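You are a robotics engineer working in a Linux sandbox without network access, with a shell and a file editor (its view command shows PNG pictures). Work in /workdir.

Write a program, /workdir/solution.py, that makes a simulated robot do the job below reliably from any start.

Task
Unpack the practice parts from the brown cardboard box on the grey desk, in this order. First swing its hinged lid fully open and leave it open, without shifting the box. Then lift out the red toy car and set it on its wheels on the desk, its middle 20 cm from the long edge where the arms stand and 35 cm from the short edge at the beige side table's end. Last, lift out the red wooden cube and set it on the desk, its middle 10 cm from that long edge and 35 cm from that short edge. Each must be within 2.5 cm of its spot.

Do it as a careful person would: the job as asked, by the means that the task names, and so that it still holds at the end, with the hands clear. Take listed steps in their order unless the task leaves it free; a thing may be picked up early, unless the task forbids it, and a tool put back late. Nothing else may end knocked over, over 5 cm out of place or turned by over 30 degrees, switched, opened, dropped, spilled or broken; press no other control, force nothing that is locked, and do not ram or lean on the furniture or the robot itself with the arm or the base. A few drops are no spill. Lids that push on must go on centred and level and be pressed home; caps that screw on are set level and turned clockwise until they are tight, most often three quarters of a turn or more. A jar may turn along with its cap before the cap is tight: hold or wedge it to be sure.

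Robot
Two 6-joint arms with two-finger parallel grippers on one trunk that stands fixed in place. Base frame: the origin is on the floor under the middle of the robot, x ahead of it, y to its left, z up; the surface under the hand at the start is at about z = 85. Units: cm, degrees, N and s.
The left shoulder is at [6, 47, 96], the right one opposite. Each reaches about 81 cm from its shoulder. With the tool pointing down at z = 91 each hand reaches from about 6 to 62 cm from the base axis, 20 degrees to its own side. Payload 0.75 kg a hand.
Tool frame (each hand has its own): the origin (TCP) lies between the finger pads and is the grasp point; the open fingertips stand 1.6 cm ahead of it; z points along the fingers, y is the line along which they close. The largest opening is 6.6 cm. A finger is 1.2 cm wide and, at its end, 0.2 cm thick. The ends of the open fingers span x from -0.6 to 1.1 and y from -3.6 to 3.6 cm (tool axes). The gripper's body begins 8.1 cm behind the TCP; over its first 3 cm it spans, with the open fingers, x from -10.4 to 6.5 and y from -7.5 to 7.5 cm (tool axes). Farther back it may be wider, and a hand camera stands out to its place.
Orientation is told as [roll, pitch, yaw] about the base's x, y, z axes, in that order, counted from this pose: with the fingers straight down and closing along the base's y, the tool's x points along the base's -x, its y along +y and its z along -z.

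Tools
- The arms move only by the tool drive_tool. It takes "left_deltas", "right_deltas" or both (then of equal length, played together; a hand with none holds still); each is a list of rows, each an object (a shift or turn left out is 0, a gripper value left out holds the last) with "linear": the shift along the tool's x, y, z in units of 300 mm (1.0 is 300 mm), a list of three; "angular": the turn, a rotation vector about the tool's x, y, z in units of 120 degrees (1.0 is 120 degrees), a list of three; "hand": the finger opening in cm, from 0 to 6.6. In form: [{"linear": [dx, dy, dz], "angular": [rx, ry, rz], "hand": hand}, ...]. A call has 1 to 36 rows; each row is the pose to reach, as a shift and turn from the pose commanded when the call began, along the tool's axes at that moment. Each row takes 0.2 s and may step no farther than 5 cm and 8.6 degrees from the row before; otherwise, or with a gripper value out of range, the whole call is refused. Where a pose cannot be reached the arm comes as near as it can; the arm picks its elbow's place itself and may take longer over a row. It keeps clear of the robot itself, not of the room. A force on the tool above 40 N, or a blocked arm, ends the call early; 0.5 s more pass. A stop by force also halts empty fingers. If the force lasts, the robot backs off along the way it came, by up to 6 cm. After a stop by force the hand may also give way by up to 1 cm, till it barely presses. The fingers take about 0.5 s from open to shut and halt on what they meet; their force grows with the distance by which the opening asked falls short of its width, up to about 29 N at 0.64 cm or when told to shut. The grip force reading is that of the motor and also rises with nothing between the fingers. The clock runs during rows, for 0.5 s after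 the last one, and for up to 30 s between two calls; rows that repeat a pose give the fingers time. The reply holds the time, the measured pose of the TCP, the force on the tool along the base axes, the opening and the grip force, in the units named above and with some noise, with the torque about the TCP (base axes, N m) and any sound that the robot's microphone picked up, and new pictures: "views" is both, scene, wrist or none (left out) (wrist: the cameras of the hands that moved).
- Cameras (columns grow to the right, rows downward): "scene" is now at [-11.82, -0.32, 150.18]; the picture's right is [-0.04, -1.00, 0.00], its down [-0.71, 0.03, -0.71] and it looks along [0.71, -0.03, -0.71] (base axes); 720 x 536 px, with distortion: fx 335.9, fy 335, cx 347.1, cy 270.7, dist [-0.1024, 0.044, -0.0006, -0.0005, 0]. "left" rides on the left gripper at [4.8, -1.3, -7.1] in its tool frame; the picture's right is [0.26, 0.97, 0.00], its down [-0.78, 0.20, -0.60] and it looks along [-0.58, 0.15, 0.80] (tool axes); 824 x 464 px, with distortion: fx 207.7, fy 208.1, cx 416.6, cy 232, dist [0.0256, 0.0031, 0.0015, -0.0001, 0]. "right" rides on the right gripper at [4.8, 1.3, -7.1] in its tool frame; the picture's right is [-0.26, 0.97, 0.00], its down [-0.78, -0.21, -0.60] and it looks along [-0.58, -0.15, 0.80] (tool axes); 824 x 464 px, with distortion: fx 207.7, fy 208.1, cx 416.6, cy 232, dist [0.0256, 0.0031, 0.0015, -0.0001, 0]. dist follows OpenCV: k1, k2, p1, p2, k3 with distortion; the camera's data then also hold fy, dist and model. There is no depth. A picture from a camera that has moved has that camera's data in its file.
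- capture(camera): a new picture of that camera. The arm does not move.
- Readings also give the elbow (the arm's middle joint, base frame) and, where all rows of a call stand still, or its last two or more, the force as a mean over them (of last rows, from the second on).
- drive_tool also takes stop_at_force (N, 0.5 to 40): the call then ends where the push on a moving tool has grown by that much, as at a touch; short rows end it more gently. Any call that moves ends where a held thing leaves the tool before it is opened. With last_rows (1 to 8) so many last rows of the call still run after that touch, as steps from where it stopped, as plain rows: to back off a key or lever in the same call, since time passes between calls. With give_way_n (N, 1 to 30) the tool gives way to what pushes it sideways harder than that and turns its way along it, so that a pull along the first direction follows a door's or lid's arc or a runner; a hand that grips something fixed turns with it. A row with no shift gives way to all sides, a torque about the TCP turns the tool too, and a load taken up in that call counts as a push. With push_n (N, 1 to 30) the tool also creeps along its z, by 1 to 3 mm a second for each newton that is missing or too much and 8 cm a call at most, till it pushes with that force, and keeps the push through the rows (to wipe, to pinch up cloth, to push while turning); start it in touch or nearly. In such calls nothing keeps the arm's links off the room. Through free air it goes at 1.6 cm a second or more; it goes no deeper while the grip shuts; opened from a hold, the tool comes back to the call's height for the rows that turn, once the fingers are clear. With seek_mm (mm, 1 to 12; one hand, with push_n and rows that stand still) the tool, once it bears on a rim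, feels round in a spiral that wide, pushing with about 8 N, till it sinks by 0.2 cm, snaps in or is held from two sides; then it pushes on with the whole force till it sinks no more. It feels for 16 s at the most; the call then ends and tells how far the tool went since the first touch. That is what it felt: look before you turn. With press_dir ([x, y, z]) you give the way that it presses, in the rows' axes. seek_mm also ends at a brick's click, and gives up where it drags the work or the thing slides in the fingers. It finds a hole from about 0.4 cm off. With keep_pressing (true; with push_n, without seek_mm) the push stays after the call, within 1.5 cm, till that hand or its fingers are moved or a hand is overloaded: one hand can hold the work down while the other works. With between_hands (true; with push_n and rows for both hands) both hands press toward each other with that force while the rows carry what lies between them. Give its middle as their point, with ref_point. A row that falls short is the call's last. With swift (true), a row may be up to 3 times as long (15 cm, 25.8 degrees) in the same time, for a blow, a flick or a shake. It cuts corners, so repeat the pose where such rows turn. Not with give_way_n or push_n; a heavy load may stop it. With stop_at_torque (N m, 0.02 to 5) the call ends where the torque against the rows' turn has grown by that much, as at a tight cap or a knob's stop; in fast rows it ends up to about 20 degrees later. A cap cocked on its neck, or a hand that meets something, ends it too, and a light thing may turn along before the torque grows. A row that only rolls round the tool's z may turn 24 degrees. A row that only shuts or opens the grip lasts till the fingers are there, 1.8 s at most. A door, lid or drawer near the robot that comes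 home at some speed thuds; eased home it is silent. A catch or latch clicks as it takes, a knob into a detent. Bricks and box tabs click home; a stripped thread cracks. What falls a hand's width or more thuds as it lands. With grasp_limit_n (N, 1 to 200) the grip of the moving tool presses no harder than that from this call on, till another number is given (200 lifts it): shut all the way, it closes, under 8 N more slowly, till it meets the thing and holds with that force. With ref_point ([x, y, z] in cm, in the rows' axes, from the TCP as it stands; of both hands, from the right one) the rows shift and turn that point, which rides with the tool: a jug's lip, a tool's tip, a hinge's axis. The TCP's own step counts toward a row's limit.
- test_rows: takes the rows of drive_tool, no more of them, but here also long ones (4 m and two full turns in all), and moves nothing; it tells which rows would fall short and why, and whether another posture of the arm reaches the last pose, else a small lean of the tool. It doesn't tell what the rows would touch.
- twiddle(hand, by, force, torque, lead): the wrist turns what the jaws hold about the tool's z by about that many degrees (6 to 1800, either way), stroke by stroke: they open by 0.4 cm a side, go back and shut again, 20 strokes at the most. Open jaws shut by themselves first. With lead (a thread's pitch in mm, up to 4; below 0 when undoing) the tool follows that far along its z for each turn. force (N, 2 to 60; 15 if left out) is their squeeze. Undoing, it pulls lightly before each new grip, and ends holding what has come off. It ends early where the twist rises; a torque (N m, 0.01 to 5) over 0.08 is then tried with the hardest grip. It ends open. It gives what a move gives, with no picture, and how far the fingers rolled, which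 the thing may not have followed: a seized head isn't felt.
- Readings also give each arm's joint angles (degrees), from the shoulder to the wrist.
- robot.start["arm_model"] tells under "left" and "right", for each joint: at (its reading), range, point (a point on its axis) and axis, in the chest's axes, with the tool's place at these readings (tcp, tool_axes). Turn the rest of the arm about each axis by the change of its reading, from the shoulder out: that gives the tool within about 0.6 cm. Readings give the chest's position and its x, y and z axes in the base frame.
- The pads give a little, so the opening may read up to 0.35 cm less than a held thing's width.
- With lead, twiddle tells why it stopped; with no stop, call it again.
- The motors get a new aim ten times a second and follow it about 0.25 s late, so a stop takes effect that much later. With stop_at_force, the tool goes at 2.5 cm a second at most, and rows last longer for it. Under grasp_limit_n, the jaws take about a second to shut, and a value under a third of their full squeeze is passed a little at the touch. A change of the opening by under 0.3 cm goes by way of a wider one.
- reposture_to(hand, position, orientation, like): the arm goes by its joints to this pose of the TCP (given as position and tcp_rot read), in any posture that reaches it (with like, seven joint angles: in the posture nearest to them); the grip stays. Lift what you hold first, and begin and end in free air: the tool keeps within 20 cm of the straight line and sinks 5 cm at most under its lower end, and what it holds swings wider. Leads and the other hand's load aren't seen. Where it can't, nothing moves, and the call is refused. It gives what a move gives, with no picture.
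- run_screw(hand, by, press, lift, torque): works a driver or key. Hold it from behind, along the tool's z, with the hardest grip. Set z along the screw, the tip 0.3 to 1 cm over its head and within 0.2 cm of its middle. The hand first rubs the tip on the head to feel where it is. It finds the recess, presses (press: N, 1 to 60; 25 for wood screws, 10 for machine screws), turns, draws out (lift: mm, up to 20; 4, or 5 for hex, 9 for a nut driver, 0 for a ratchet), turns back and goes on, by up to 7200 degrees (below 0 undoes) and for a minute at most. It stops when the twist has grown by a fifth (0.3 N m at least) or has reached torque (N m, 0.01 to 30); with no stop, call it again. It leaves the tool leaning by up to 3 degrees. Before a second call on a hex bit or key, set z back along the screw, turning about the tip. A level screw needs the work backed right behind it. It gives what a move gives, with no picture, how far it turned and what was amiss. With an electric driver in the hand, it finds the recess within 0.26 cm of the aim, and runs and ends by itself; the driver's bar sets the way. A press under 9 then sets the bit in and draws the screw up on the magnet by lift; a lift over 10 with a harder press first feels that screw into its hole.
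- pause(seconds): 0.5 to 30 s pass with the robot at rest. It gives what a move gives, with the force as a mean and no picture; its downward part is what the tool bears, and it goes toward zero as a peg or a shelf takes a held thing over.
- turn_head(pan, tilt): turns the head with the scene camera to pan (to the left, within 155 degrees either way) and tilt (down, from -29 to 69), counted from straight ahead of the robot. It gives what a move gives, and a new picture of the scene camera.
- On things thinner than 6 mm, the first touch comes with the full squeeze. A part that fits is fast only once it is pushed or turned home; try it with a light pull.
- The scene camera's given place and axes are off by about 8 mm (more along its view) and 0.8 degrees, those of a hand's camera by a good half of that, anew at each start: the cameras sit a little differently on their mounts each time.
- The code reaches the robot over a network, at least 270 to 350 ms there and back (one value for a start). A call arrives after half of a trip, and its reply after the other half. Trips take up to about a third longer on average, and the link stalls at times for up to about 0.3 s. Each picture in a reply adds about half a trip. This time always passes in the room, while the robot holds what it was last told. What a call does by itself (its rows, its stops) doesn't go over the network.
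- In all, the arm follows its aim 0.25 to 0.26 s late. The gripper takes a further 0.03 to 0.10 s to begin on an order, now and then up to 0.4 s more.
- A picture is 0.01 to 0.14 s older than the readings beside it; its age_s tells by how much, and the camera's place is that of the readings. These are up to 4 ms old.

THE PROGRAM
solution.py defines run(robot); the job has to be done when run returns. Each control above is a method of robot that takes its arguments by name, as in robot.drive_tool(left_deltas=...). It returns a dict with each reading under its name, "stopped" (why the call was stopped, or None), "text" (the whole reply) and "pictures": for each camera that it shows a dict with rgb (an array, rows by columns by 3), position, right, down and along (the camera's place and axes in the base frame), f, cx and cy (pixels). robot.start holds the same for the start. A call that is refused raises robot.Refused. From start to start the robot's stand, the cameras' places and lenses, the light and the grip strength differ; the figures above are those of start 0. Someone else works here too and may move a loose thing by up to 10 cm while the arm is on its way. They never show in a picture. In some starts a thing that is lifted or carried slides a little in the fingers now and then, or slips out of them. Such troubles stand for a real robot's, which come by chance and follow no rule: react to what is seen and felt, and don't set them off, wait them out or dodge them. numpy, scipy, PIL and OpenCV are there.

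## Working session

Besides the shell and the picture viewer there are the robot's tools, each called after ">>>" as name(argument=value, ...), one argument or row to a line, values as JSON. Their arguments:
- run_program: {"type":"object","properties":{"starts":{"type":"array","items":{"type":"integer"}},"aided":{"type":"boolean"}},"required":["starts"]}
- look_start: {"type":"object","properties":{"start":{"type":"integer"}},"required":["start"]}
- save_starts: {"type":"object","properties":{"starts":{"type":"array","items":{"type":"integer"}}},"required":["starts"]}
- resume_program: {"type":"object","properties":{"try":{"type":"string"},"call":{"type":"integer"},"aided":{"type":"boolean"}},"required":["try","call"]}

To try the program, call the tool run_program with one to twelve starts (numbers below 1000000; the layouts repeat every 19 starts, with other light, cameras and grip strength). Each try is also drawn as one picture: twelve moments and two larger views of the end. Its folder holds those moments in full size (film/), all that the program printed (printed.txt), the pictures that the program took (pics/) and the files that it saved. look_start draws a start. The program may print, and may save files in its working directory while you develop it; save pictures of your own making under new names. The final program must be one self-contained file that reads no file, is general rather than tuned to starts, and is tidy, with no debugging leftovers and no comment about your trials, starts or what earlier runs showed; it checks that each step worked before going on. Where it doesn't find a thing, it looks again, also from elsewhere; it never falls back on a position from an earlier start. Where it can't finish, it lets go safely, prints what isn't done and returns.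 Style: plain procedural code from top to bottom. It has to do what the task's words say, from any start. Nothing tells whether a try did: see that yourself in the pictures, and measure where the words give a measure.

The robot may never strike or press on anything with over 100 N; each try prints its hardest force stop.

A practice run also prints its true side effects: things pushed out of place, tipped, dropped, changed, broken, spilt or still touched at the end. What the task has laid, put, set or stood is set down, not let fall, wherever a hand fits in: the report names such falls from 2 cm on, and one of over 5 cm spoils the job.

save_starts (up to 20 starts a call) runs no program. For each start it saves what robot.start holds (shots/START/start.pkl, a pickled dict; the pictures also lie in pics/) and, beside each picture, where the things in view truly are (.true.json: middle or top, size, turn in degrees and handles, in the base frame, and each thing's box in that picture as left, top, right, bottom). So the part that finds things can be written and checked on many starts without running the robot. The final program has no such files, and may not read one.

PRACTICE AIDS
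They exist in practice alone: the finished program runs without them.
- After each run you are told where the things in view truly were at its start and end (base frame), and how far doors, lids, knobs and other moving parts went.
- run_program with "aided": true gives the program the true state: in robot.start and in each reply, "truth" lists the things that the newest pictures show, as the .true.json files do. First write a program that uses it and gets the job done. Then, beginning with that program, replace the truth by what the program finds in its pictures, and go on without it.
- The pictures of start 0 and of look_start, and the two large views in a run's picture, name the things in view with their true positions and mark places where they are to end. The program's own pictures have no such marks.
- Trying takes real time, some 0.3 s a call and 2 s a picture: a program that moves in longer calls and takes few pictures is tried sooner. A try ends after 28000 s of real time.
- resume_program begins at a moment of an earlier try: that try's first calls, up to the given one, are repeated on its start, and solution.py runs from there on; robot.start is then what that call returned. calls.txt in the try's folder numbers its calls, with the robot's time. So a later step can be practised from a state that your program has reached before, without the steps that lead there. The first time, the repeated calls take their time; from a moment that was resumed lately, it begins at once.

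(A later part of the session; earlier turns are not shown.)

```bash
cd /workdir && cat src/3_things.py src/4_move.py
```

```text
def red_rays(view):
    """Unit rays, in the base's axes, through the picture's red pixels."""
    red = cv2.morphologyEx(np.uint8(colour_maps(view)["red"]), cv2.MORPH_OPEN, np.ones((2, 2)))
    pixels = pixels_of(red)
    return to_rays(view, pixels) @ view["axes"].T if len(pixels) else np.zeros((0, 3))


def fit_thing(view, reds, name, guess, height_spread, blocks, margins=(2.0, 1.2, 0.8, 0.6)):
    """Fit a thing near a guessed pose to the red outline, minding what the blocks hide.

    Returns its pose, the outline's misfit in cm, which red rays it covers and how many more
    there should be; None if nothing red is there.
    """
    place, shape, x = view["place"], frame_points(SHAPE[name], 0.5), np.zeros(4)

    def points(y):
        return guess[0] + y[:3] + shape @ (turn(UP * y[3]) @ guess[1]).T

    for margin in margins:
        sight = guess[0] + x[:3] - place
        side = unit(np.cross(sight, view["axes"][:, 1]))
        frame = np.column_stack([side, np.cross(unit(sight), side), unit(sight)])

        def extents(rays):
            local = rays @ frame
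            return np.linalg.norm(sight) * local[:, :2] / local[:, 2:].clip(0.05) @ WAYS.T

        model, red = extents(points(x) - place), extents(reds)
        covered = np.all(red < model.max(0) + margin, axis=1)
        if covered.sum() < 20:
            return None
        seen = red[covered].max(0)
        hidden = rays_hit(place, points(x) - place, blocks, 1.0)
        hidden |= ~in_picture(view, to_pixels(view, to_camera(view, points(x))))
        if hidden.all():
            return None
        weights = np.where(hidden[model.argmax(0)], 0.5, 1.0)

        def misses(y):
            return weights * (extents(points(y)[~hidden] - place).max(0) - seen)

        x = least_squares(lambda y: np.r_[misses(y) / 0.3, y / [5, 5, height_spread, 60]], x,
                          x_scale=[1, 1, 1, 10], loss="soft_l1", max_nfev=12).x
    covered = np.all(red < extents(points(x) - place).max(0) + 0.4, axis=1)
    outline = np.float32(to_pixels(view, to_camera(view, points(x)[~hidden])))
    due = FILL[name] * cv2.contourArea(cv2.convexHull(outline))
    return {"pose": (guess[0] + x[:3], turn(UP * x[3]) @ guess[1]), "covered": covered,
            "misfit": np.sqrt(np.mean(misses(x) ** 2)), "due": due,
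            "lack": max(0.0, due - covered.sum())}


def is_good(fit):
    return fit is not None and fit["misfit"] < 0.45 and fit["lack"] < 0.4 * fit["due"]


def find_things(view, box):
    """The poses of the car and the cube that together best explain the red on the desk."""
    reds = red_rays(view)
    ground = view["place"] + reds * ((box[2] + 2 - view["place"][2]) / reds[:, 2:].clip(max=-0.01))
    within = np.all(np.abs(in_box_axes(box, ground)[:, :2] - [-3, -15]) < [22, 45], axis=1)
    reds, ground = reds[within], ground[within]
    blocks = box_blocks(box)[1:] + view["fingers"]
    fits = {"car": [None], "cube": [None]}
    unused = np.ones(len(reds), bool)
    for _ in range(8):
        if unused.sum() < 12:
            break
        some = ground[unused][::1 + unused.sum() // 300]
        seed = some[np.argmax((np.linalg.norm(some[:, None] - some, axis=2) < 2).sum(1))]
        near = np.linalg.norm(ground - seed, axis=1) < 4.0
        unused &= ~near
        for name, yaws in (("car", range(0, 360, 45)), ("cube", (0, 45))):
            middle = ground[near].mean(0)
            middle[2] = floor_under(box, middle) + HALF[name][2]
            tried = (fit_thing(view, reds, name, (middle, turn(UP * yaw)), 0.05, blocks)
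                     for yaw in yaws)
            fits[name] += filter(is_good, tried)

    def worth(pair):
        found = [fit for fit in pair if fit]
        if len(found) == 2 and np.linalg.norm(found[0]["pose"][0] - found[1]["pose"][0]) < 3:
            return -np.inf
        covered = np.any([fit["covered"] for fit in found], axis=0).sum()
        return covered - sum(fit["lack"] + fit["misfit"] * fit["due"] for fit in found)

    pair = max(itertools.product(*fits.values()), key=worth)
    return {name: fit["pose"] for name, fit in zip(fits, pair) if fit}


# ---------------------------------------------------------------- moving the arms

def arm_at(job, hand, tcp, pointing):
    """The span from shoulder to wrist, the wrist's bend, and the axis that it bends about."""
    to_wrist = tcp - HAND_LENGTH * pointing - job["shoulder"][hand]
    span = np.linalg.norm(to_wrist)
    droop = np.arccos(min(span / ARM_LENGTH, 1.0))
    under = unit(np.cross(np.cross(UP, to_wrist), to_wrist))
    forearm = np.cos(droop) * to_wrist / span + np.sin(droop) * under
    return span, np.degrees(np.arccos(forearm @ pointing)), unit(np.cross(forearm, pointing))


def roll_at(job, hand, tcp, tool):
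    axis = arm_at(job, hand, tcp, tool[:, 2])[2]
    return np.degrees(np.arctan2(-axis @ tool[:, 0], axis @ tool[:, 1]))


def tool_with_roll(job, hand, tcp, pointing, roll):
    closing = turn(-pointing * roll) @ arm_at(job, hand, tcp, pointing)[2]
    return np.column_stack([np.cross(closing, pointing), closing, pointing])


def strain(job, hand, tcp, tool):
    """0 for an easy pose, growing toward the arm's limits, infinite beyond them."""
    span, bend, _ = arm_at(job, hand, tcp, tool[:, 2])
    roll = abs(roll_at(job, hand, tcp, tool))
    if not (20 < span < MOST_SPAN and 20 < bend < 115 and roll < MOST_ROLL):
        return np.inf
    return (max(0.0, span - 54) / 5) ** 2 + max(0.0, roll - 135) / 30 + max(0.0, 35 - bend) / 15


def path_between(job, hand, start, end, pace):
    """Poses, a row apart, along a straight line on which the wrist keeps within its roll."""
    rolls = [roll_at(job, hand, *pose) for pose in (start, end)]
    poses, effort = [start], [0.0]
    for s in np.linspace(0, 1, 121)[1:]:
        tcp = (1 - s) * start[0] + s * end[0]
        pointing = unit((1 - s) * start[1][:, 2] + s * end[1][:, 2])
        tool = tool_with_roll(job, hand, tcp, pointing, (1 - s) * rolls[0] + s * rolls[1])
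        swing = np.linalg.norm(turn_vector(poses[-1][1].T @ tool))
        effort.append(effort[-1] + max(np.linalg.norm(tcp - poses[-1][0]) / pace, swing / 6))
        poses.append((tcp, tool))
    marks = np.linspace(0, effort[-1], int(effort[-1]) + 2)[1:-1]
    return [poses[k] for k in np.searchsorted(effort, marks)] + [end]


def drive(job, hand, rows, **options):
    job["now"] = job["robot"].drive_tool(**{hand + "_deltas": rows}, **options)
    if job["now"]["stopped"]:
        raise Setback(f"the {hand} arm was stopped: {job['now']['stopped']}")


def move(job, hand, poses, pace=2.5, opening=None, look=False):
    """Move through the poses, counting from the measured one so that the arm's lag is made up."""
    path = [tool_pose(job["now"], hand)]
    for pose in poses:
        path += path_between(job, hand, path[-1], pose, pace)
    if look:
        path.append(path[-1])
    for first in range(1, len(path), 26):
        tcp, tool = path[first - 1]
        rows = [{"linear": ((at - tcp) @ tool / 30).tolist(),
                 "angular": (turn_vector(tool.T @ axes) / 120).tolist()}
                for at, axes in path[first:first + 26]]
        if opening is not None:
            rows[0]["hand"] = float(opening)
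        drive(job, hand, rows, **({"views": "wrist"} if look and first + 26 >= len(path) else {}))


def nudge(job, hand, shift, pace=1.0):
    """Shift the hand's aim without turning it."""
    tcp, tool = tool_pose(job["now"], hand)
    move(job, hand, [(tcp + shift, tool)], pace)


def set_fingers(job, hand, opening):
    drive(job, hand, [{"linear": [0, 0, 0], "hand": float(opening)}] * 3)
    return job["now"][hand + "_gripper_width"]


def park(job, hand):
    """Draw the hand back along its fingers, up, and out of the head's view of the work."""
    tcp, tool = tool_pose(job["now"], hand)
    poses = []
    if tcp[2] < DESK_Z + 18:
        back = tcp + 7 * unit(UP - tool[:, 2]) if tool[2, 2] < -0.7 else tcp - 6 * tool[:, 2]
        poses = [(back, tool), (back + UP * max(0.0, DESK_Z + 17 - back[2]) - 3 * tool[:, 2], tool)]
    if poses or np.linalg.norm(tcp - PARK[hand]) > 3:
        rest = tool_with_roll(job, hand, PARK[hand], -UP, 0)
        move(job, hand, poses + [(PARK[hand], rest)], pace=3.0)


# ---------------------------------------------------------------- looking

def view_of(job, camera):
    return make_view(job["now"], camera, job["mount"].get(camera), job["tint"][camera])


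def head_view(job):
    drive(job, "right", [{"linear": [0, 0, 0]}], views="scene")
    return view_of(job, "scene")


def hand_look(job, hand, guess, twist, lid_spread=0.01, level_spread=1.5):
    """The hand's view, set right by the box in it; that box, the twist and the matched share.

    The twist is the turn by which the hand truly differs from its reading.
    """
    view = view_of(job, hand)
    spread = [2, 2, level_spread, 3, lid_spread]
    box, twist, share = max((fit_box(view, guess, spread, twist, 3, reaches)
                             for reaches in ((40, 20, 10), (14, 8))), key=lambda fit: fit[2])
    if share > 0.5:
        view["place"] = view["pivot"] + turn(twist) @ (view["place"] - view["pivot"])
        view["axes"] = turn(twist) @ view["axes"]
        view["fingers"] = [(view["pivot"] + turn(twist) @ (middle - view["pivot"]),
                            turn(twist) @ axes, half) for middle, axes, half in view["fingers"]]
    return view, box, twist, share


def calibrate(job):
    """Each camera's colour cast, and each hand camera's mount."""
    job["tint"] = {camera: find_tint(make_view(job["now"], camera))
                   for camera in ("scene",) + HANDS}
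    fits = {hand: find_mount(make_view(job["now"], hand)) for hand in HANDS}
    for hand, side in zip(HANDS, (1, -1)):
        for x, y in ((34, 42), (36, 22)):
            if fits[hand][1] < 0.85:
                move(job, hand, [(np.array([x, side * y, DESK_Z + 16]), TOOL_DOWN)],
                     opening=OPEN, look=True)
                fits[hand] = max(fits[hand], find_mount(make_view(job["now"], hand)),
                                 key=lambda fit: fit[1])
    job["mount"] = {hand: fit[0] for hand, fit in fits.items()}


def find_box_and_spots(job):
    """Turn the head till it sees the shut box and the desk's corner, and leave it there."""
    for number, (pan, tilt) in enumerate(HEAD_POSES * 2):
        if number == len(HEAD_POSES):
            for hand in HANDS:
                park(job, hand)
        job["now"] = job["robot"].turn_head(pan=pan, tilt=tilt)
        view = view_of(job, "scene")
        job["box"] = spot_box(view)
        job["spots"] = None if job["box"] is None else find_spots(view, job["box"])
        if job["spots"]:
            return
    raise GiveUp("the box and the desk's corner were not found")


def track_box(job, view):
    """Find the box anew in the head's picture, shut, open or half open."""
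    box, spread = job["box"], [3, 3, 0.01, 5, 8]
    if box[4] > 90:
        fit = fit_box(view, np.r_[box[:4], LID_OPEN], spread[:4] + [0.01], reaches=(8, 5))
        if fit[2] > 0.7:
            job["box"] = fit[0]
            return
    shut = spot_box(view, box[2])
    if shut is not None:
        job["box"] = shut
        return
    brown = np.float32(colour_maps(view)["brown"]) - 0.5

    def overlap(pose):
        mask = np.zeros(brown.shape, np.uint8)
        for middle, axes, half in box_blocks(pose):
            corners = to_pixels(view, to_camera(view, middle + (SIGNS * half) @ axes.T))
            cv2.fillConvexPoly(mask, cv2.convexHull(np.int32(corners.round())), 1)
        return cv2.sumElems(brown * mask)[0]

    shifts, fits = np.arange(-12, 13, 2), []
    for lid in (0, 45, 90, LID_OPEN):
        guess = max((np.r_[box[:4] + [x, y, 0, 0], lid] for x in shifts for y in shifts),
                    key=overlap)
        fits.append(fit_box(view, guess, spread, reaches=(14, 8, 5)))
    box, _, share = max(fits, key=lambda fit: fit[2])
    if share < 0.45:
        raise Setback("the box is not to be made out")
    job["box"] = box
```

```bash
cd /workdir && cat src/5_lid.py src/6_plan.py
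```

```text
# ---------------------------------------------------------------- the lid

def tip_for(angle):
    """Where the hooking fingertip is, in the box's axes, with the lid at this angle."""
    return lid_point(angle, *(np.interp(angle, HOOK_PATH[:, 0], HOOK_PATH[:, k]) for k in (1, 2)))


def hook_pose(box, twist, angle, offset=(0, 0, 0)):
    """The pose to ask for that has the lower fingertip under the lid at this angle."""
    pitch = np.interp(angle, HOOK_PATH[:, 0], HOOK_PATH[:, 3])
    tool = turn(UP * box[3]) @ turn([0, pitch, 0]) @ HOOK_LEVEL
    return box_point(box, tip_for(angle) + offset) - tool @ HOOK_TIP, turn(twist).T @ tool


def hook_tip(job, box, twist):
    tcp, tool = tool_pose(job["now"], "left")
    return in_box_axes(box, tcp + turn(twist) @ tool @ HOOK_TIP)


def move_tip(job, box, twist, tool, tip, pace, look=False):
    shift = turn(UP * box[3]) @ (tip - hook_tip(job, box, twist))
    move(job, "left", [(tool_pose(job["now"], "left")[0] + shift, tool)], pace, look=look)


def look_at_box(job, guess, twist, lids, lid_spread, most_shift=3.0):
    """The box and the twist in the left hand's picture, trying each of these lid angles."""
    looks = [hand_look(job, "left", np.r_[guess[:4], lid], twist, lid_spread) for lid in lids]
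    _, box, twist, share = max(looks, key=lambda look: look[3])
    if share < 0.55 or np.linalg.norm(box[:2] - guess[:2]) > most_shift:
        raise Setback("the box is not where it was")
    return box, twist


def hook_the_flap(job):
    """Glide the lower fingertip in under the flap, up to the front wall, watching the gap."""
    box, twist = np.r_[job["box"][:2], DESK_Z, job["box"][3:]], np.zeros(3)
    move(job, "left", [hook_pose(box, twist, max(0, box[4] - 7), [-5.5, 0, 11.6])], opening=OPEN,
         look=True)
    box, twist = look_at_box(job, box, twist, (box[4], box[4] + 15), 4, most_shift=6.0)
    angle = max(0, box[4] - 7)
    move(job, "left", [hook_pose(box, twist, angle, [-3.8, 0, 5.6])], look=True)
    box, twist = look_at_box(job, box, twist, box[4:], 2)
    tool, entry = hook_pose(box, twist, angle)[1], tip_for(angle)
    for gap, height in ((2.4, 2.0), (1.2, 0.7), (0.4, 0.15), (0, 0), (0, 0), (0, 0)):
        tip = hook_tip(job, box, twist)
        if tip[0] > entry[0] - 0.2 and tip[2] < entry[2] + 0.3:
            break
        aim = [entry[0] - gap, 0 if gap > 2 else tip[1], min(entry[2] + height, tip[2])]
        move_tip(job, box, twist, tool, aim, max(0.3, gap / 2), look=True)
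        box, twist = look_at_box(job, box, twist, box[4:], 0.5)
    return box, twist, angle


def raise_the_flap(job, box, twist, start, deeper):
    """Lift the hooked flap in small steps till the fingertip is well over the wall."""
    offset = np.array([deeper, hook_tip(job, box, twist)[1], 0])
    tool = tool_pose(job["now"], "left")[1]
    angles = [angle for angle in HOOK_PATH[:, 0] if start < angle <= FLAP_CLEAR]
    for angle in angles:
        move_tip(job, box, twist, tool, tip_for(angle) + offset, 0.5, look=angle == FLAP_CLEAR)
    if angles:
        box, twist = look_at_box(job, box, twist, (FLAP_CLEAR, 16, 0), 5)
        if box[4] < FLAP_CLEAR - 6:
            raise Setback("the flap slipped off the finger")
    return box, twist


def swing_the_lid(job, box, twist):
    """Push the lid over along its arc, and ease it to its stop."""
    for stage in (48, 130):
        if box[4] < stage:
            angles = np.arange(stage, box[4] + 3, -8)[::-1]
            move(job, "left", [hook_pose(box, twist, angle) for angle in angles], 1.0, look=True)
            box, twist = look_at_box(job, box, twist, (stage, stage - 15), 8)
            if box[4] < stage - (7 if stage < 90 else 15):
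                raise Setback("the lid does not follow the finger")
    aim = LID_OPEN
    for _ in range(3):
        move(job, "left", [hook_pose(box, twist, angle) for angle in (136, aim - 6)], 0.8)
        move(job, "left", [hook_pose(box, twist, aim)], 0.4)
        move(job, "left", [hook_pose(box, twist, 136, [-0.8, 0, 1.2])], 1.0, look=True)
        box, twist = look_at_box(job, box, twist, (LID_OPEN - 2,), 8)
        if box[4] > LID_OPEN - 4:
            return
        aim += min(LID_OPEN - 1 - box[4], 5)
    raise Setback("the lid does not go fully open")


def open_lid(job):
    lifts = 0
    for _ in range(ATTEMPTS):
        try:
            box, twist, angle = hook_the_flap(job)
            deeper, lifts = min(0.15 * lifts, 0.45) * (angle == 0), lifts + 1
            box, twist = raise_the_flap(job, box, twist, angle, deeper)
            swing_the_lid(job, box, twist)
            job["box"][4] = LID_OPEN
            park(job, "left")
            return
        except Setback as setback:
            print("Lid:", setback)
            park(job, "left")
            track_box(job, head_view(job))
    raise GiveUp("the lid could not be opened")


# ---------------------------------------------------------------- planning a pick and a place

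def hand_points(opening):
    fingers = [middle + SIGNS * half for middle, _, half in finger_blocks(opening)]
    return np.vstack(fingers + [frame_points(HAND_BODY, 1.2)])


def way_out(tool):
    """The way in to a thing and out again: half as steep as the fingers lean, a cm up a unit."""
    way = UP - tool[:, 2]
    return way / way[2]


def grasps_of(job, name, pose, hands, blocks, turn_cost):
    """The grasps within reach and clear of the blocks, the best first."""
    middle, axes = pose
    floor = middle[2] - np.abs(axes[2]) @ HALF[name]
    found = []
    for k in np.flatnonzero((np.abs(axes[2]) < 0.5) & (2 * HALF[name] < OPEN - 1.5)):
        for slack in (1.2, 1.7, 2.5):
            opening = 2 * HALF[name][k] + slack
            shape = hand_points(opening)
            for hand, side, lean in itertools.product(hands, (-1, 1), range(-40, 41, 5)):
                closing = side * axes[:, k]
                pointing = turn(closing * lean) @ -UP
                tool = np.column_stack([np.cross(closing, pointing), closing, pointing])
                points, out = shape @ tool.T, way_out(tool)
                for gap, gap_cost in TIP_GAPS[name]:
                    tcp = np.r_[(middle - tool @ PAD)[:2], floor + gap - points[:, 2].min()]
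                    cost = max(strain(job, hand, tcp + up * out, tool) for up in (0, LIFT))
                    if cost == np.inf:
                        continue
                    room = distance_to(np.vstack([tcp + up * out + points for up in (0, 2, 4)]),
                                       blocks)
                    if room < 0.1:
                        continue
                    cost += 2.5 * max(0, 1.2 - min(room, slack / 2)) + 0.7 * max(0, 1.5 - room)
                    cost += gap_cost + 0.6 * (lean / 40) ** 2
                    swing = turn_vector(tool_pose(job["now"], hand)[1].T @ tool)
                    cost += turn_cost * np.linalg.norm(swing)
                    found.append({"cost": cost, "hand": hand, "opening": opening,
                                  "width": opening - slack, "grasp": (tcp, tool)})
    return sorted(found, key=lambda grasp: grasp["cost"])


def best_place(job, name, pose, grasp, spot, blocks, limit):
    """The cost and the hand's pose for setting the thing on its spot, or else toward it.

    Short of the spot, the thing is left where the other hand can take it on.
    """
    hand, (tcp, tool) = grasp["hand"], grasp["grasp"]
    height = np.abs(pose[1][2]) @ HALF[name]
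    toward_arm = unit((job["shoulder"][hand] - spot) * [1, 1, 0])
    options = []
    for short, yaw in itertools.product((0, 4, 8, 12), range(-180, 180, 15)):
        middle, turned = spot + short * toward_arm + height * UP, turn(UP * yaw)
        if short and short + 4 > np.linalg.norm((pose[0] - spot)[:2]):
            continue
        place = (middle + turned @ (tcp - pose[0]), turned @ tool)
        cost = max(strain(job, hand, place[0] + up * way_out(place[1]), place[1])
                   for up in (0, LIFT))
        cost += (4 + short / 4 if short else 0) + abs(yaw) / 300
        cost += 0.8 * abs((turned @ pose[1])[0, 0]) * (name == "car")
        options.append((cost, len(options), place, middle, turned @ pose[1]))
    shape, best = hand_points(grasp["opening"]), (limit, None)
    for cost, _, place, middle, axes in sorted(options):
        if cost >= best[0]:
            break
        ends = [(at + LIFT * way_out(turned), turned) for at, turned in ((tcp, tool), place)]
        points = np.vstack([place[0] + shape @ place[1].T, middle + (SIGNS * HALF[name]) @ axes.T])
        room = distance_to(points, blocks)
        if room > 0.8 and cost + max(0, 2.5 - room) < best[0] and 0.8 < distance_to(np.vstack(
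                [at + shape @ turned.T for at, turned in path_between(job, hand, *ends, 5)]), blocks):
            best = (cost + max(0, 2.5 - room), place)
    return best


def plan_move(job, name, things, box, spot, hands, turn_cost):
    """The best grasp of a thing together with the hand's pose for setting it down."""
    blocks = box_blocks(box)[1:] + [(*pose, HALF[other]) for other, pose in things.items()
                                    if other != name]
    best, least = None, 100.0
    for grasp in grasps_of(job, name, things[name], hands, blocks, turn_cost):
        if grasp["cost"] >= least:
            break
        cost, place = best_place(job, name, things[name], grasp, spot, blocks,
                                 least - grasp["cost"])
        if place is not None:
            best, least = dict(grasp, place=place), grasp["cost"] + cost
    if best is None:
        raise Setback(f"no way was found to take hold of the {name}")
    return best
```

```bash
cd /workdir && cat src/7_carry.py src/8_run.py dev/debug.py dev/build.sh dev/lg.sh
```

```text
# ---------------------------------------------------------------- picking and placing

def carried_over(pose, old_box, new_box):
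    """A pose as it stands to one box, put to the other."""
    return (box_point(new_box, in_box_axes(old_box, pose[0])),
            turn(UP * (new_box[3] - old_box[3])) @ pose[1])


def look_from_hand(job, hand, box, twist):
    """The hand's view with the box and the twist as it shows them, if it shows the box."""
    view, seen, seen_twist, share = hand_look(job, hand, box, twist)
    return (view, seen, seen_twist) if share > 0.5 else (view, box, np.zeros(3))


def survey(job, wanted):
    """The things' poses as the head sees them; the hands look for the wanted one if need be."""
    view = head_view(job)
    track_box(job, view)
    things = find_things(view, job["box"])
    for hand, *offset in LOOKOUTS:
        if wanted in things or job["box"][4] < 90:
            break
        box = np.r_[job["box"][:2], DESK_Z, job["box"][3:]]
        tcp = box_point(box, offset)
        move(job, hand, [(tcp, tool_with_roll(job, hand, tcp, -UP, 0))], opening=OPEN, look=True)
        view, box, _ = look_from_hand(job, hand, box, np.zeros(3))
        for name, pose in find_things(view, box).items():
            things.setdefault(name, carried_over(pose, box, job["box"]))
        park(job, hand)
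    return things


def look_at_thing(job, hand, name, pose, box, twist):
    """The thing's pose, the box and the twist, from the hand's new picture."""
    view, box, twist = look_from_hand(job, hand, box, twist)
    spread = 0.3 if is_in_box(box, pose[0]) else 1.5
    guess = (np.r_[pose[0][:2], floor_under(box, pose[0]) + np.abs(pose[1][2]) @ HALF[name]],
             pose[1]) if spread < 1 else pose
    fit = fit_thing(view, red_rays(view), name, guess, spread,
                    box_blocks(box)[1:] + view["fingers"])
    if not is_good(fit):
        raise Setback(f"the {name} is not where it was")
    return fit["pose"], box, twist


def size_up(job, name, seen):
    """Bring a hand over the thing, and plan the move from that hand's own picture."""
    box = np.r_[job["box"][:2], DESK_Z, job["box"][3:]]
    things = {other: carried_over(pose, job["box"], box) for other, pose in seen.items()}
    spot = np.r_[job["spots"][name][:2], DESK_Z]
    plan = plan_move(job, name, things, box, spot, HANDS, 0.001)
    hand, (tcp, tool) = plan["hand"], plan["grasp"]
    job["busy"] = hand
    move(job, hand, [(tcp + 10 * way_out(tool), tool)], opening=OPEN, look=True)
    view, box, twist = look_from_hand(job, hand, box, np.zeros(3))
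    things = {other: carried_over(pose, job["box"], box) for other, pose in seen.items()}
    expected, near = things[name], find_things(view, box)
    if name not in near or np.linalg.norm((near[name][0] - expected[0])[:2]) > 3.5:
        raise Setback(f"the {name} is not where it was")
    things.update(near)
    things[name], box, twist = look_at_thing(job, hand, name, near[name], box, twist)
    shift = (things[name][0] - seen[name][0]) * [1, 1, 0]
    desk = things[name][0][2] - HALF[name][2] - BOX_FLOOR * is_in_box(box, things[name][0])
    spot = np.r_[(job["spots"][name] + shift)[:2], desk]
    return plan_move(job, name, things, box, spot, [hand], 0.008), things[name], box, twist


def pick_up(job, name, plan, pose, box, twist):
    """Go down round the thing, looking again on the way, and grip it."""
    hand, (tcp, tool) = plan["hand"], plan["grasp"]
    asked = turn(twist).T @ tool
    for up, pace in ((6.5, 2.0), (4.5, 1.0), (2.0, 0.8)):
        move(job, hand, [(tcp + up * way_out(tool), asked)], pace, plan["opening"], look=True)
        new, box, twist = look_at_thing(job, hand, name, pose, box, twist)
        turned = new[1] @ pose[1].T
        if np.linalg.norm(new[0] - pose[0]) > 2.0 or np.linalg.norm(turn_vector(turned)) > 15:
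            raise Setback(f"the {name} has moved")
        tcp, pose = tcp + new[0] - pose[0], new
        if up > 6:
            tool = turned @ tool
            asked = turn(twist).T @ tool
    move(job, hand, [(tcp + 0.7 * way_out(tool), asked)], 0.6)
    move(job, hand, [(tcp, asked)], 0.4)
    if abs(set_fingers(job, hand, 0) - plan["width"] + 0.15) > 0.6:
        set_fingers(job, hand, plan["opening"])
        raise Setback(f"the fingers did not close squarely on the {name}")
    job["held"] = plan["width"]
    return tool_pose(job["now"], hand)[0] - tcp, twist


def is_holding(job, hand):
    return job["held"] is not None and job["now"][hand + "_gripper_width"] > job["held"] - 1.2


def lower_to_touch(job, hand, most):
    """Sink in short steps till the hand falls behind its aim and bears on something."""
    step, behind, forces = 0.35, 0.0, [job["now"][hand + "_ft_force"][2]]
    for _ in range(int(most / step)):
        before = job["now"][hand + "_position"][2]
        nudge(job, hand, -step * UP)
        behind = max(0.0, behind + step - before + job["now"][hand + "_position"][2] - 0.04)
        forces.append(job["now"][hand + "_ft_force"][2])
        if behind > 0.8 or (behind > 0.3 and forces[-1] > np.median(forces[:3]) + 5):
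            nudge(job, hand, behind * UP)
            return True
    return False


def carry_and_set(job, name, plan, off, twist):
    """Lift the gripped thing over the wall, take it to its place and set it down by touch."""
    hand, (goal, tool) = plan["hand"], plan["place"]
    start, gripped = tool_pose(job["now"], hand)
    goal, tool = goal + off, tool @ plan["grasp"][1].T @ turn(twist).T @ plan["grasp"][1]
    lift = LIFT if np.linalg.norm(goal - start) > 5 else 3.5
    legs = [((start + lift * way_out(gripped), gripped), 1.0)] * 2
    legs += [((goal + lift * way_out(tool), tool), 2.0), ((goal + 3.0 * UP, tool), 1.0),
             ((goal + 1.7 * UP, tool), 0.5)]
    for pose, pace in legs:
        move(job, hand, [pose], pace)
        if not is_holding(job, hand):
            raise Setback(f"the {name} slipped out of the fingers")
    if not lower_to_touch(job, hand, 5.0) or not is_holding(job, hand):
        raise Setback(f"the {name} did not come to rest in the fingers")
    set_fingers(job, hand, plan["opening"])
    job["held"] = None


def back_off(job):
    """Set down whatever the busy hand still holds, and park it."""
    hand = job["busy"]
    for _ in range(3):
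        try:
            if is_holding(job, hand):
                opening = job["held"] + 1.2
                try:
                    lower_to_touch(job, hand, 14.0)
                finally:
                    job["held"] = None
                    set_fingers(job, hand, opening)
            job["held"] = None
            park(job, hand)
            return
        except Setback as setback:
            print("Backing off:", setback)


# ---------------------------------------------------------------- the job

def is_placed(job, name, things):
    """Whether the thing was set down by hand and is now seen on its spot."""
    if name not in things or name not in job["set"]:
        return False
    miss = np.linalg.norm((things[name][0] - job["spots"][name])[:2])
    return miss < (CLOSE_ENOUGH if job["moves"][name] < 3 else TOLERANCE - 0.5)


def unpack(job):
    """Open the lid and bring the things to their spots, till a last look finds all in order."""
    for _ in range(3 * ATTEMPTS):
        try:
            things = survey(job, (job["left to do"] or [None])[0])
            job["left to do"] = ["lid"] * int(job["box"][4] < LID_OPEN - 25) + [
                name for name in SPOTS if not is_placed(job, name, things)]
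            if not job["left to do"]:
                return
            name = job["left to do"][0]
            if name == "lid":
                job["busy"] = "left"
                open_lid(job)
                job["left to do"].pop(0)
            elif name in things:
                plan, pose, box, twist = size_up(job, name, things)
                job["set"].discard(name)
                carry_and_set(job, name, plan, *pick_up(job, name, plan, pose, box, twist))
                job["set"].add(name)
                job["moves"][name] += 1
        except Setback as setback:
            print("Once more:", setback)
        back_off(job)
    raise GiveUp("too many attempts failed")


def run(robot):
    chest, axes = np.array(robot.start["chest position"]), np.array(robot.start["chest axes"])
    job = {"robot": robot, "now": robot.start, "busy": "left", "held": None, "set": set(),
           "moves": dict.fromkeys(SPOTS, 0), "left to do": ["lid", *SPOTS],
           "shoulder": {hand: chest + robot.start["arm_model"][hand]["point"][1] @ axes
                        for hand in HANDS}}
    try:
        calibrate(job)
        find_box_and_spots(job)
        park(job, "right")
        open_lid(job)
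        job["left to do"].pop(0)
        unpack(job)
        print("Done: the lid is open, and the car and the cube are on their spots.")
    except (GiveUp, Setback, robot.Refused) as trouble:
        back_off(job)
        print(f"Not done: {', '.join(job['left to do'])} ({trouble}).")


# ---- development only
import pickle as _pk, time as _tm, traceback as _tb
np.set_printoptions(precision=2, suppress=True, linewidth=200)
_log = []; _out = []
def _say(*a):
    _out.append(' '.join(str(x) for x in a))
def _tr(r):
    o = []
    for t in r.get('truth') or []:
        n = t['name']
        if n == 'cardboard mailer box': o.append(f"B{t['centre'][:2]}/{t['yaw']}")
        if n == 'mailer box lid': o.append(f"L{t['now']}")
        if n in ('toy car', 'wooden cube'): o.append(f"{n[-4:]}{t['centre']}/{t['yaw']}/{t['tilt']}")
    return ' '.join(o)
def _wrap(name, show):
    f = globals().get(name)
    if f is None: return
    def g(*a, **k):
        r = f(*a, **k)
        try: _say(name, show(r, *a, **k))
        except Exception as e: _say(name, 'ERR', e)
        return r
    globals()[name] = g
def _drv(r, job, hand, rows, **k):
    n = job['now']; _log.append({k2: v for k2, v in n.items() if k2 != 'text'})
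    return f"#{len(_log)-1} t{n['t']} {hand[0]} n{len(rows)} {n[hand+'_position']} {n[hand+'_tcp_rot']} F{n[hand+'_ft_force']} w{n[hand+'_gripper_width']} {_tr(n)}"
_wrap('drive', _drv)
_wrap('hand_look', lambda r, job, hand, *a, **k: f"   box{r[1]} tw{r[2]} sh{r[3]:.2f}" + (f" tip{hook_tip(job, r[1], r[2]) + [5.2, 0, 0]}" if hand == 'left' else ''))
_wrap('find_box_and_spots', lambda r, job: f"{job['box']} {job['spots']}")
_wrap('track_box', lambda r, job, v: f"{job['box']}")
_wrap('find_things', lambda r, v, b, *a: ' '.join(f"{n}{p[0]} inbox{in_box_axes(b, p[0])} yaw{heading(p[1][:, 0]):.0f} up{p[1][2, 2]:.1f}" for n, p in r.items()))
_wrap('plan_move', lambda r, *a, **k: r and {k2: (np.round(v, 2) if not isinstance(v, (str, tuple)) else (v if isinstance(v, str) else (v[0].round(1), v[1][:, 2].round(2), v[1][:, 1].round(2)))) for k2, v in r.items()})
_run = run
def run(robot):
    t0 = _tm.process_time(); jobs = []
    cal = calibrate
    def spy(job):
        jobs.append(job); return cal(job)
    globals()['calibrate'] = spy
    try:
        _run(robot)
    except Exception:
        print(_tb.format_exc()[-700:])
    finally:
        globals()['calibrate'] = cal
        _say('cpu', _tm.process_time() - t0)
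        open('out.txt', 'w').write('\n'.join(_out) + '\n')
        _pk.dump({'log': _log, 'job': {k: v for k, v in jobs[0].items() if k not in ('robot', 'now')}}, open('log.pkl', 'wb'))
        _log.clear(); _out.clear()
#!/bin/bash
cd /workdir; cat src/[1-9]_*.py > solution.py; cp solution.py dev/sol.py
if [ "$1" != final ]; then cat dev/debug.py >> solution.py; fi
#!/bin/bash
# compact view of a try's log: lg.sh RUN [width]
sed -E 's/^drive //; s/^hand_look *//; s/array//g; s/np.float64//g; s/  */ /g; s/\[ /[/g; s/, /,/g; s/ w6\.6[0-9]*//; s/\] \[[-0-9.,]*\] F/] F/' /workdir/runs/$1/out.txt | awk '/^box/{printf " %s",$0; next}{printf "\n%s",$0}' | sed -E 's/tw\[[^]]*\] //g' | cut -c1-${2:-190}; echo
```

```bash
cd /workdir && ls runs/014_start2 runs/014_start2/pics | head -60; dev/lg.sh 014_start2 230 | sed -n '48,100p'
```

```text
runs/014_start2:
calls.txt
film
film.png
log.pkl
out.txt
pics
printed.txt
solution.py

runs/014_start2/pics:
000_left.json
000_left.png
000_right.json
000_right.png
000_scene.json
000_scene.png
001_scene.json
001_scene.png
003_left.json
003_left.png
005_left.json
005_left.png
006_left.json
006_left.png
008_left.json
008_left.png
009_left.json
009_left.png
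010_left.json
010_left.png
014_scene.json
014_scene.png
015_left.json
015_left.png
016_left.json
016_left.png
018_left.json
018_left.png
019_left.json
019_left.png
020_left.json
020_left.png
022_left.json
022_left.png
031_left.json
031_left.png
032_left.json
032_left.png
034_left.json
034_left.png
038_left.json
038_left.png
042_scene.json
042_scene.png
043_left.json
043_left.png
045_left.json
045_left.png
046_left.json
#39 t113.0 l n3 [41.16,-10.58,89.22] F[2.3,-6.0,5.3] w2.81 L150.0 car[41.8,-9.8,88.7]/-27.0/3 cube[36.7,22.1,87.4]/-90.0/0 B[36.7,15.1]/-90.0
#40 t114.0 l n1 [41.18,-10.52,88.76] F[-0.3,0.4,4.0] w2.81 L150.0 car[41.8,-9.8,88.2]/-28.0/3 cube[36.7,22.1,87.4]/-90.0/0 B[36.7,15.1]/-90.0
#41 t115.0 l n1 [41.15,-10.53,88.1] F[4.5,-9.9,4.7] w2.81 L150.0 car[41.8,-9.8,87.6]/-28.0/3 cube[36.7,22.1,87.4]/-90.0/0 B[36.7,15.1]/-90.0
#42 t116.0 l n1 [41.19,-10.63,88.08] F[3.1,-6.9,5.6] w2.81 L150.0 car[41.9,-9.9,87.6]/-28.0/3 cube[36.7,22.1,87.4]/-90.0/0 B[36.7,15.1]/-90.0
#43 t117.0 l n1 [41.21,-10.61,87.77] F[3.1,-6.6,5.5] w2.81 L150.0 car[41.9,-9.9,87.3]/-28.0/3 cube[36.7,22.1,87.4]/-90.0/0 B[36.7,15.1]/-90.0
#44 t118.1 l n1 [41.2,-10.56,87.33] F[3.2,-8.2,4.2] w2.81 L150.0 car[41.9,-9.9,86.8]/-28.0/3 cube[36.7,22.1,87.4]/-90.0/0 B[36.7,15.1]/-90.0
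#45 t119.2 l n1 [41.33,-10.64,87.15] F[5.3,-11.9,8.4] w2.81 L150.0 car[42.0,-9.9,86.6]/-28.0/3 cube[36.7,22.1,87.4]/-90.0/0 B[36.7,15.1]/-90.0
#46 t120.2 l n1 [41.38,-10.67,87.14] F[10.8,-26.0,12.1] w2.81 L150.0 car[42.0,-9.9,86.6]/-28.0/3 cube[36.7,22.1,87.4]/-90.0/0 B[36.7,15.1]/-90.0
#47 t121.2 l n1 [41.26,-10.58,87.14] F[-11.5,23.1,1.3] w2.81 L150.0 car[41.9,-9.9,86.6]/-27.0/3 cube[36.7,22.1,87.4]/-90.0/0 B[36.7,15.1]/-90.0
#48 t122.8 l n3 [41.4,-10.46,87.17] F[5.7,-14.9,9.0] w4.06 L150.0 car[42.0,-9.8,86.6]/-27.0/0 cube[36.7,22.1,87.4]/-90.0/0 B[36.7,15.1]/-90.0
#49 t124.9 l n24 [38.73,-8.91,100.62] F[-8.1,19.2,-3.5] w4.12 L150.0 car[42.0,-9.8,86.6]/-27.0/0 cube[36.7,22.1,87.4]/-90.0/0 B[36.7,15.1]/-90.0
#50 t125.8 r n1 [28.02,-38.2,107.74] F[0.6,0.2,-0.3] L150.0 car[42.0,-9.8,86.6]/-27.0/0 cube[36.7,22.1,87.4]/-90.0/0 B[36.7,15.1]/-90.0
track_box [35.76 13.91 83.71 -1.62 1.36]
find_things 
#51 t131.8 l n14 [25.76,13.55,99.94] F[3.2,-15.0,-2.5] L150.0 car[42.0,-9.8,86.6]/-27.0/0 cube[36.7,22.1,87.4]/-90.0/0 B[36.7,15.1]/-90.0 box[36.15 13.35 83.97 -0.37 3.22] sh0.87 tip[-5.81 0.62 12.34] box[36.41 13.77 84.61 -1.02 1
#52 t134.9 l n4 [27.64,13.03,94.84] F[-0.9,-2.1,6.1] L150.0 car[42.0,-9.8,86.6]/-27.0/0 cube[36.7,22.1,87.4]/-90.0/0 B[36.7,15.1]/-90.0 box[35.91 13.07 83.43 -0.49 2.81] sh0.95 tip[-3.81 0.19 7.78]
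#53 t137.8 l n6 [29.11,12.82,89.41] F[-0.7,-3.0,6.3] L150.0 car[42.0,-9.8,86.6]/-27.0/0 cube[36.7,22.1,87.4]/-90.0/0 B[36.7,15.1]/-90.0 box[36.37 13.65 83.54 -0.86 2.83] sh0.95 tip[-2.7 -0.55 2.23]
#54 t140.3 l n5 [30.25,13.0,88.34] F[-10.2,12.7,11.2] w6.55 L150.0 car[42.0,-9.8,86.6]/-27.0/0 cube[36.7,22.1,87.4]/-90.0/0 B[36.7,15.1]/-90.0 box[36.4 13.69 83.61 -0.81 2.81] sh0.92 tip[-1.56 -0.35 1.09]
#55 t142.9 l n6 [30.85,12.66,88.32] F[-20.7,16.2,18.7] w6.5 L150.0 car[42.0,-9.8,86.6]/-27.0/0 cube[36.7,22.1,87.4]/-90.0/0 B[36.7,15.1]/-90.0 box[36.29 13.87 83.71 -0.69 2.7 ] sh0.93 tip[-0.82 -0.9 0.96]
#56 t151.0 l n23 [27.71,40.19,107.79] F[-9.7,1.1,-9.0] L150.0 car[42.0,-9.8,86.6]/-27.0/0 cube[37.2,22.0,87.4]/-88.0/0 B[37.5,15.0]/-88.0
#57 t152.0 r n1 [28.02,-38.2,107.74] F[0.7,0.9,-0.3] L150.0 car[42.0,-9.8,86.6]/-27.0/0 cube[37.2,22.0,87.4]/-88.0/0 B[37.5,15.0]/-88.0
track_box [36.46 14.01 83.71 0.76 149.82]
#58 t157.6 l n15 [44.42,13.79,109.7] F[-11.9,15.1,-8.8] L150.0 car[42.0,-9.8,86.6]/-27.0/0 cube[37.2,22.0,87.4]/-88.0/0 B[37.5,15.0]/-88.0 box[37.43 13.87 84.86 1.42 151.8 ] sh0.97 tip[10.45 0.3 21.6 ] box[36.08 13.47 85.01 1.38 1
#59 t160.8 l n4 [46.67,12.96,103.32] F[2.1,-2.4,7.5] L150.0 car[42.0,-9.8,86.6]/-27.0/0 cube[37.2,22.0,87.4]/-88.0/0 B[37.5,15.0]/-88.0 box[35.96 13.67 85.25 1.14 158.14] sh0.96 tip[14.07 -0.56 14.85]
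#60 t163.4 l n5 [48.04,13.61,99.42] F[2.1,-4.0,6.9] L150.0 car[42.0,-9.8,86.6]/-27.0/0 cube[37.2,22.0,87.4]/-88.0/0 B[37.5,15.0]/-88.0 box[36.43 12.99 85.18 0.98 158.07] sh0.91 tip[14.92 0.78 11.06]
#61 t166.0 l n5 [49.41,13.9,97.39] F[-11.6,11.0,0.5] L150.0 car[42.0,-9.8,86.6]/-27.0/0 cube[37.2,22.0,87.4]/-88.0/0 B[37.5,15.0]/-88.0 box[37.07 11.75 85.1 0.68 158.04] sh0.97 tip[15.57 2.37 9.17]
#62 t169.2 l n8 [51.28,13.89,97.29] F[-13.5,12.6,-1.3] L150.0 car[42.0,-9.8,86.6]/-27.0/0 cube[37.3,22.0,87.6]/-88.0/2 B[37.6,15.0]/-88.0 box[37.31 11.5 85.04 0.9 158.1 ] sh0.93 tip[17.37 2.51 9.04]
#63 t171.3 l n3 [51.66,13.87,97.23] F[-14.3,11.1,-1.2] L150.0 car[42.0,-9.8,86.6]/-27.0/0 cube[37.4,22.0,87.7]/-88.0/4 B[37.6,15.0]/-88.0 box[37.42 11.57 85.04 1.13 158.15] sh0.93 tip[17.74 2.34 8.92]
#64 t174.2 l n7 [51.11,11.41,98.12] F[-13.9,15.1,-4.5] L150.0 car[42.0,-9.8,86.6]/-27.0/0 cube[37.3,21.9,87.4]/-88.0/0 B[37.5,14.9]/-88.0
#65 t175.6 l n3 [51.57,11.5,97.55] F[-11.1,11.7,-0.3] L150.0 car[42.0,-9.8,86.6]/-27.0/0 cube[37.4,21.9,87.5]/-88.0/1 B[37.6,14.9]/-88.0
#66 t177.4 l n5 [49.63,11.36,98.51] F[15.4,-16.3,-0.1] L150.0 car[42.0,-9.8,86.6]/-27.0/0 cube[37.3,21.9,87.4]/-88.0/0 B[37.6,14.9]/-88.0 box[37.22 11.85 84.76 1.31 153.04] sh0.96 tip[16.07 -0.38 10.38]
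#67 t182.8 l n18 [28.23,40.29,108.31] F[12.0,-3.8,5.0] L150.0 car[42.0,-9.8,86.6]/-27.0/0 cube[37.3,21.9,87.4]/-88.0/0 B[37.6,14.9]/-88.0
#68 t183.8 r n1 [28.02,-38.2,107.74] F[-0.7,-1.1,-0.7] L150.0 car[42.0,-9.8,86.6]/-27.0/0 cube[37.3,21.9,87.4]/-88.0/0 B[37.6,14.9]/-88.0
track_box [36.53 13.95 83.72 0.62 150. ]
find_things cube[36.31 20.78 86.11] inbox[-0.15 6.83 2.4 ] yaw2 up1.0
#69 t187.8 l n11 [35.12,18.31,103.2] F[-11.7,11.6,-7.6] L150.0 car[42.0,-9.8,86.6]/-27.0/0 cube[37.3,21.9,87.4]/-88.0/0 B[37.6,14.9]/-88.0 box[37.42 14.43 85.04 1.56 150. ] sh0.86 tip[0.33 2.02 16.43]
find_things cube[37.36 21.39 87.43] inbox[0.13 6.96 2.39] yaw1 up1.0
#70 t191.4 l n8 [28.57,39.58,107.85] F[10.8,-4.1,6.0] L150.0 car[42.0,-9.8,86.6]/-27.0/0 cube[37.3,21.9,87.4]/-88.0/0 B[37.6,14.9]/-88.0
#71 t194.8 r n13 [33.82,-10.27,104.96] F[-11.0,-15.8,-7.2] L150.0 car[42.0,-9.8,86.6]/-27.0/0 cube[37.3,21.9,87.4]/-88.0/0 B[37.6,14.9]/-88.0 box[37.75 15.01 84.48 2.38 150. ] sh0.85
find_things car[42.71 -9.81 85.86] inbox[3.93 -25. 1.38] yaw152 up1.0
#72 t199.2 r n10 [28.31,-37.59,107.51] F[12.4,5.3,6.4] L150.0 car[42.0,-9.8,86.6]/-27.0/0 cube[37.3,21.9,87.4]/-88.0/0 B[37.6,14.9]/-88.0
plan_move {'cost': (0.43),'hand': 'left','opening': (6.5),'width': (4.0),'grasp': (([36.3,20.8,88.1]),([0.42,0.01,-0.91]),([-0.03,1. ,0. ])),'place': (([29.5,-10.7,87.7]),([0.22,-0.36,-0.91]),([0.85,0.53,0. ]))}
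#73 t203.5 l n10 [33.79,21.03,98.46] F[-7.2,10.9,-3.3] L150.0 car[42.0,-9.8,86.6]/-27.0/0 cube[37.3,21.9,87.4]/-88.0/0 B[37.6,14.9]/-88.0 box[37.13 14.21 85.17 1.13 150. ] sh0.92 tip[2.41 3.67 11.46]
find_things cube[37.08 21.22 87.57] inbox[0.08 7.01 2.4 ] yaw2 up1.0 box[37.12 14.23 85.16 1.12 150. ] sh0.91 tip[2.42 3.66 11.46]
plan_move {'cost': (0.26),'hand': 'left','opening': (6.5),'width': (4.0),'grasp': (([37. ,21.2,88.3]),([0.42,0.02,-0.91]),([-0.04,1. ,0. ])),'place': (([30.2,-10.2,87.9]),([0.22,-0.36,-0.91]),([0.85,0.53,0. ]))}
#74 t208.4 l n4 [35.75,20.65,95.41] F[0.5,-1.6,7.1] L150.0 car[42.0,-9.8,86.6]/-27.0/0 cube[37.3,21.9,87.4]/-88.0/0 B[37.6,14.9]/-88.0 box[37.04 14.29 85.12 1.12 150. ] sh0.83 tip[4.48 3.09 8.63]
#75 t210.8 l n4 [36.03,21.3,92.8] F[-0.3,-1.6,7.3] L150.0 car[42.0,-9.8,86.6]/-27.0/0 cube[37.3,21.9,87.4]/-88.0/0 B[37.6,14.9]/-88.0 box[37.16 14.1 85.22 1.41 150. ] sh0.86 tip[4.56 3.89 5.97]
#76 t213.5 l n5 [36.55,21.14,90.37] F[1.5,-2.3,7.0] L150.0 car[42.0,-9.8,86.6]/-27.0/0 cube[37.3,21.9,87.4]/-88.0/0 B[37.6,14.9]/-88.0 box[37.24 13.89 85.33 1.94 150. ] sh0.84 tip[4.97 3.95 3.39]
#77 t215.9 l n3 [36.91,21.14,88.94] F[-1.6,0.2,5.9] L150.0 car[42.0,-9.8,86.6]/-27.0/0 cube[37.3,21.9,87.4]/-88.0/0 B[37.6,14.9]/-88.0
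#78 t217.2 l n2 [37.28,21.02,88.4] F[-0.5,-2.7,5.2] L150.0 car[42.0,-9.8,86.6]/-27.0/0 cube[37.3,21.9,87.4]/-88.0/0 B[37.6,14.9]/-88.0
#79 t218.8 l n3 [37.3,21.12,88.31] F[0.7,-1.0,6.2] w3.89 L150.0 car[42.0,-9.8,86.6]/-27.0/0 cube[37.4,21.9,87.4]/-88.0/0 B[37.6,14.9]/-88.0
#80 t221.0 l n7 [35.66,21.6,92.67] F[0.9,0.7,-11.1] w3.89 L150.0 car[42.0,-9.8,86.6]/-27.0/0 cube[35.7,22.4,91.7]/-88.0/3 B[37.5,14.9]/-88.0
#81 t222.2 l n2 [35.82,21.34,94.55] F[1.8,1.5,-10.0] w3.89 L150.0 car[42.0,-9.8,86.6]/-27.0/0 cube[35.8,22.1,93.6]/-88.0/0 B[37.5,14.9]/-88.0
```

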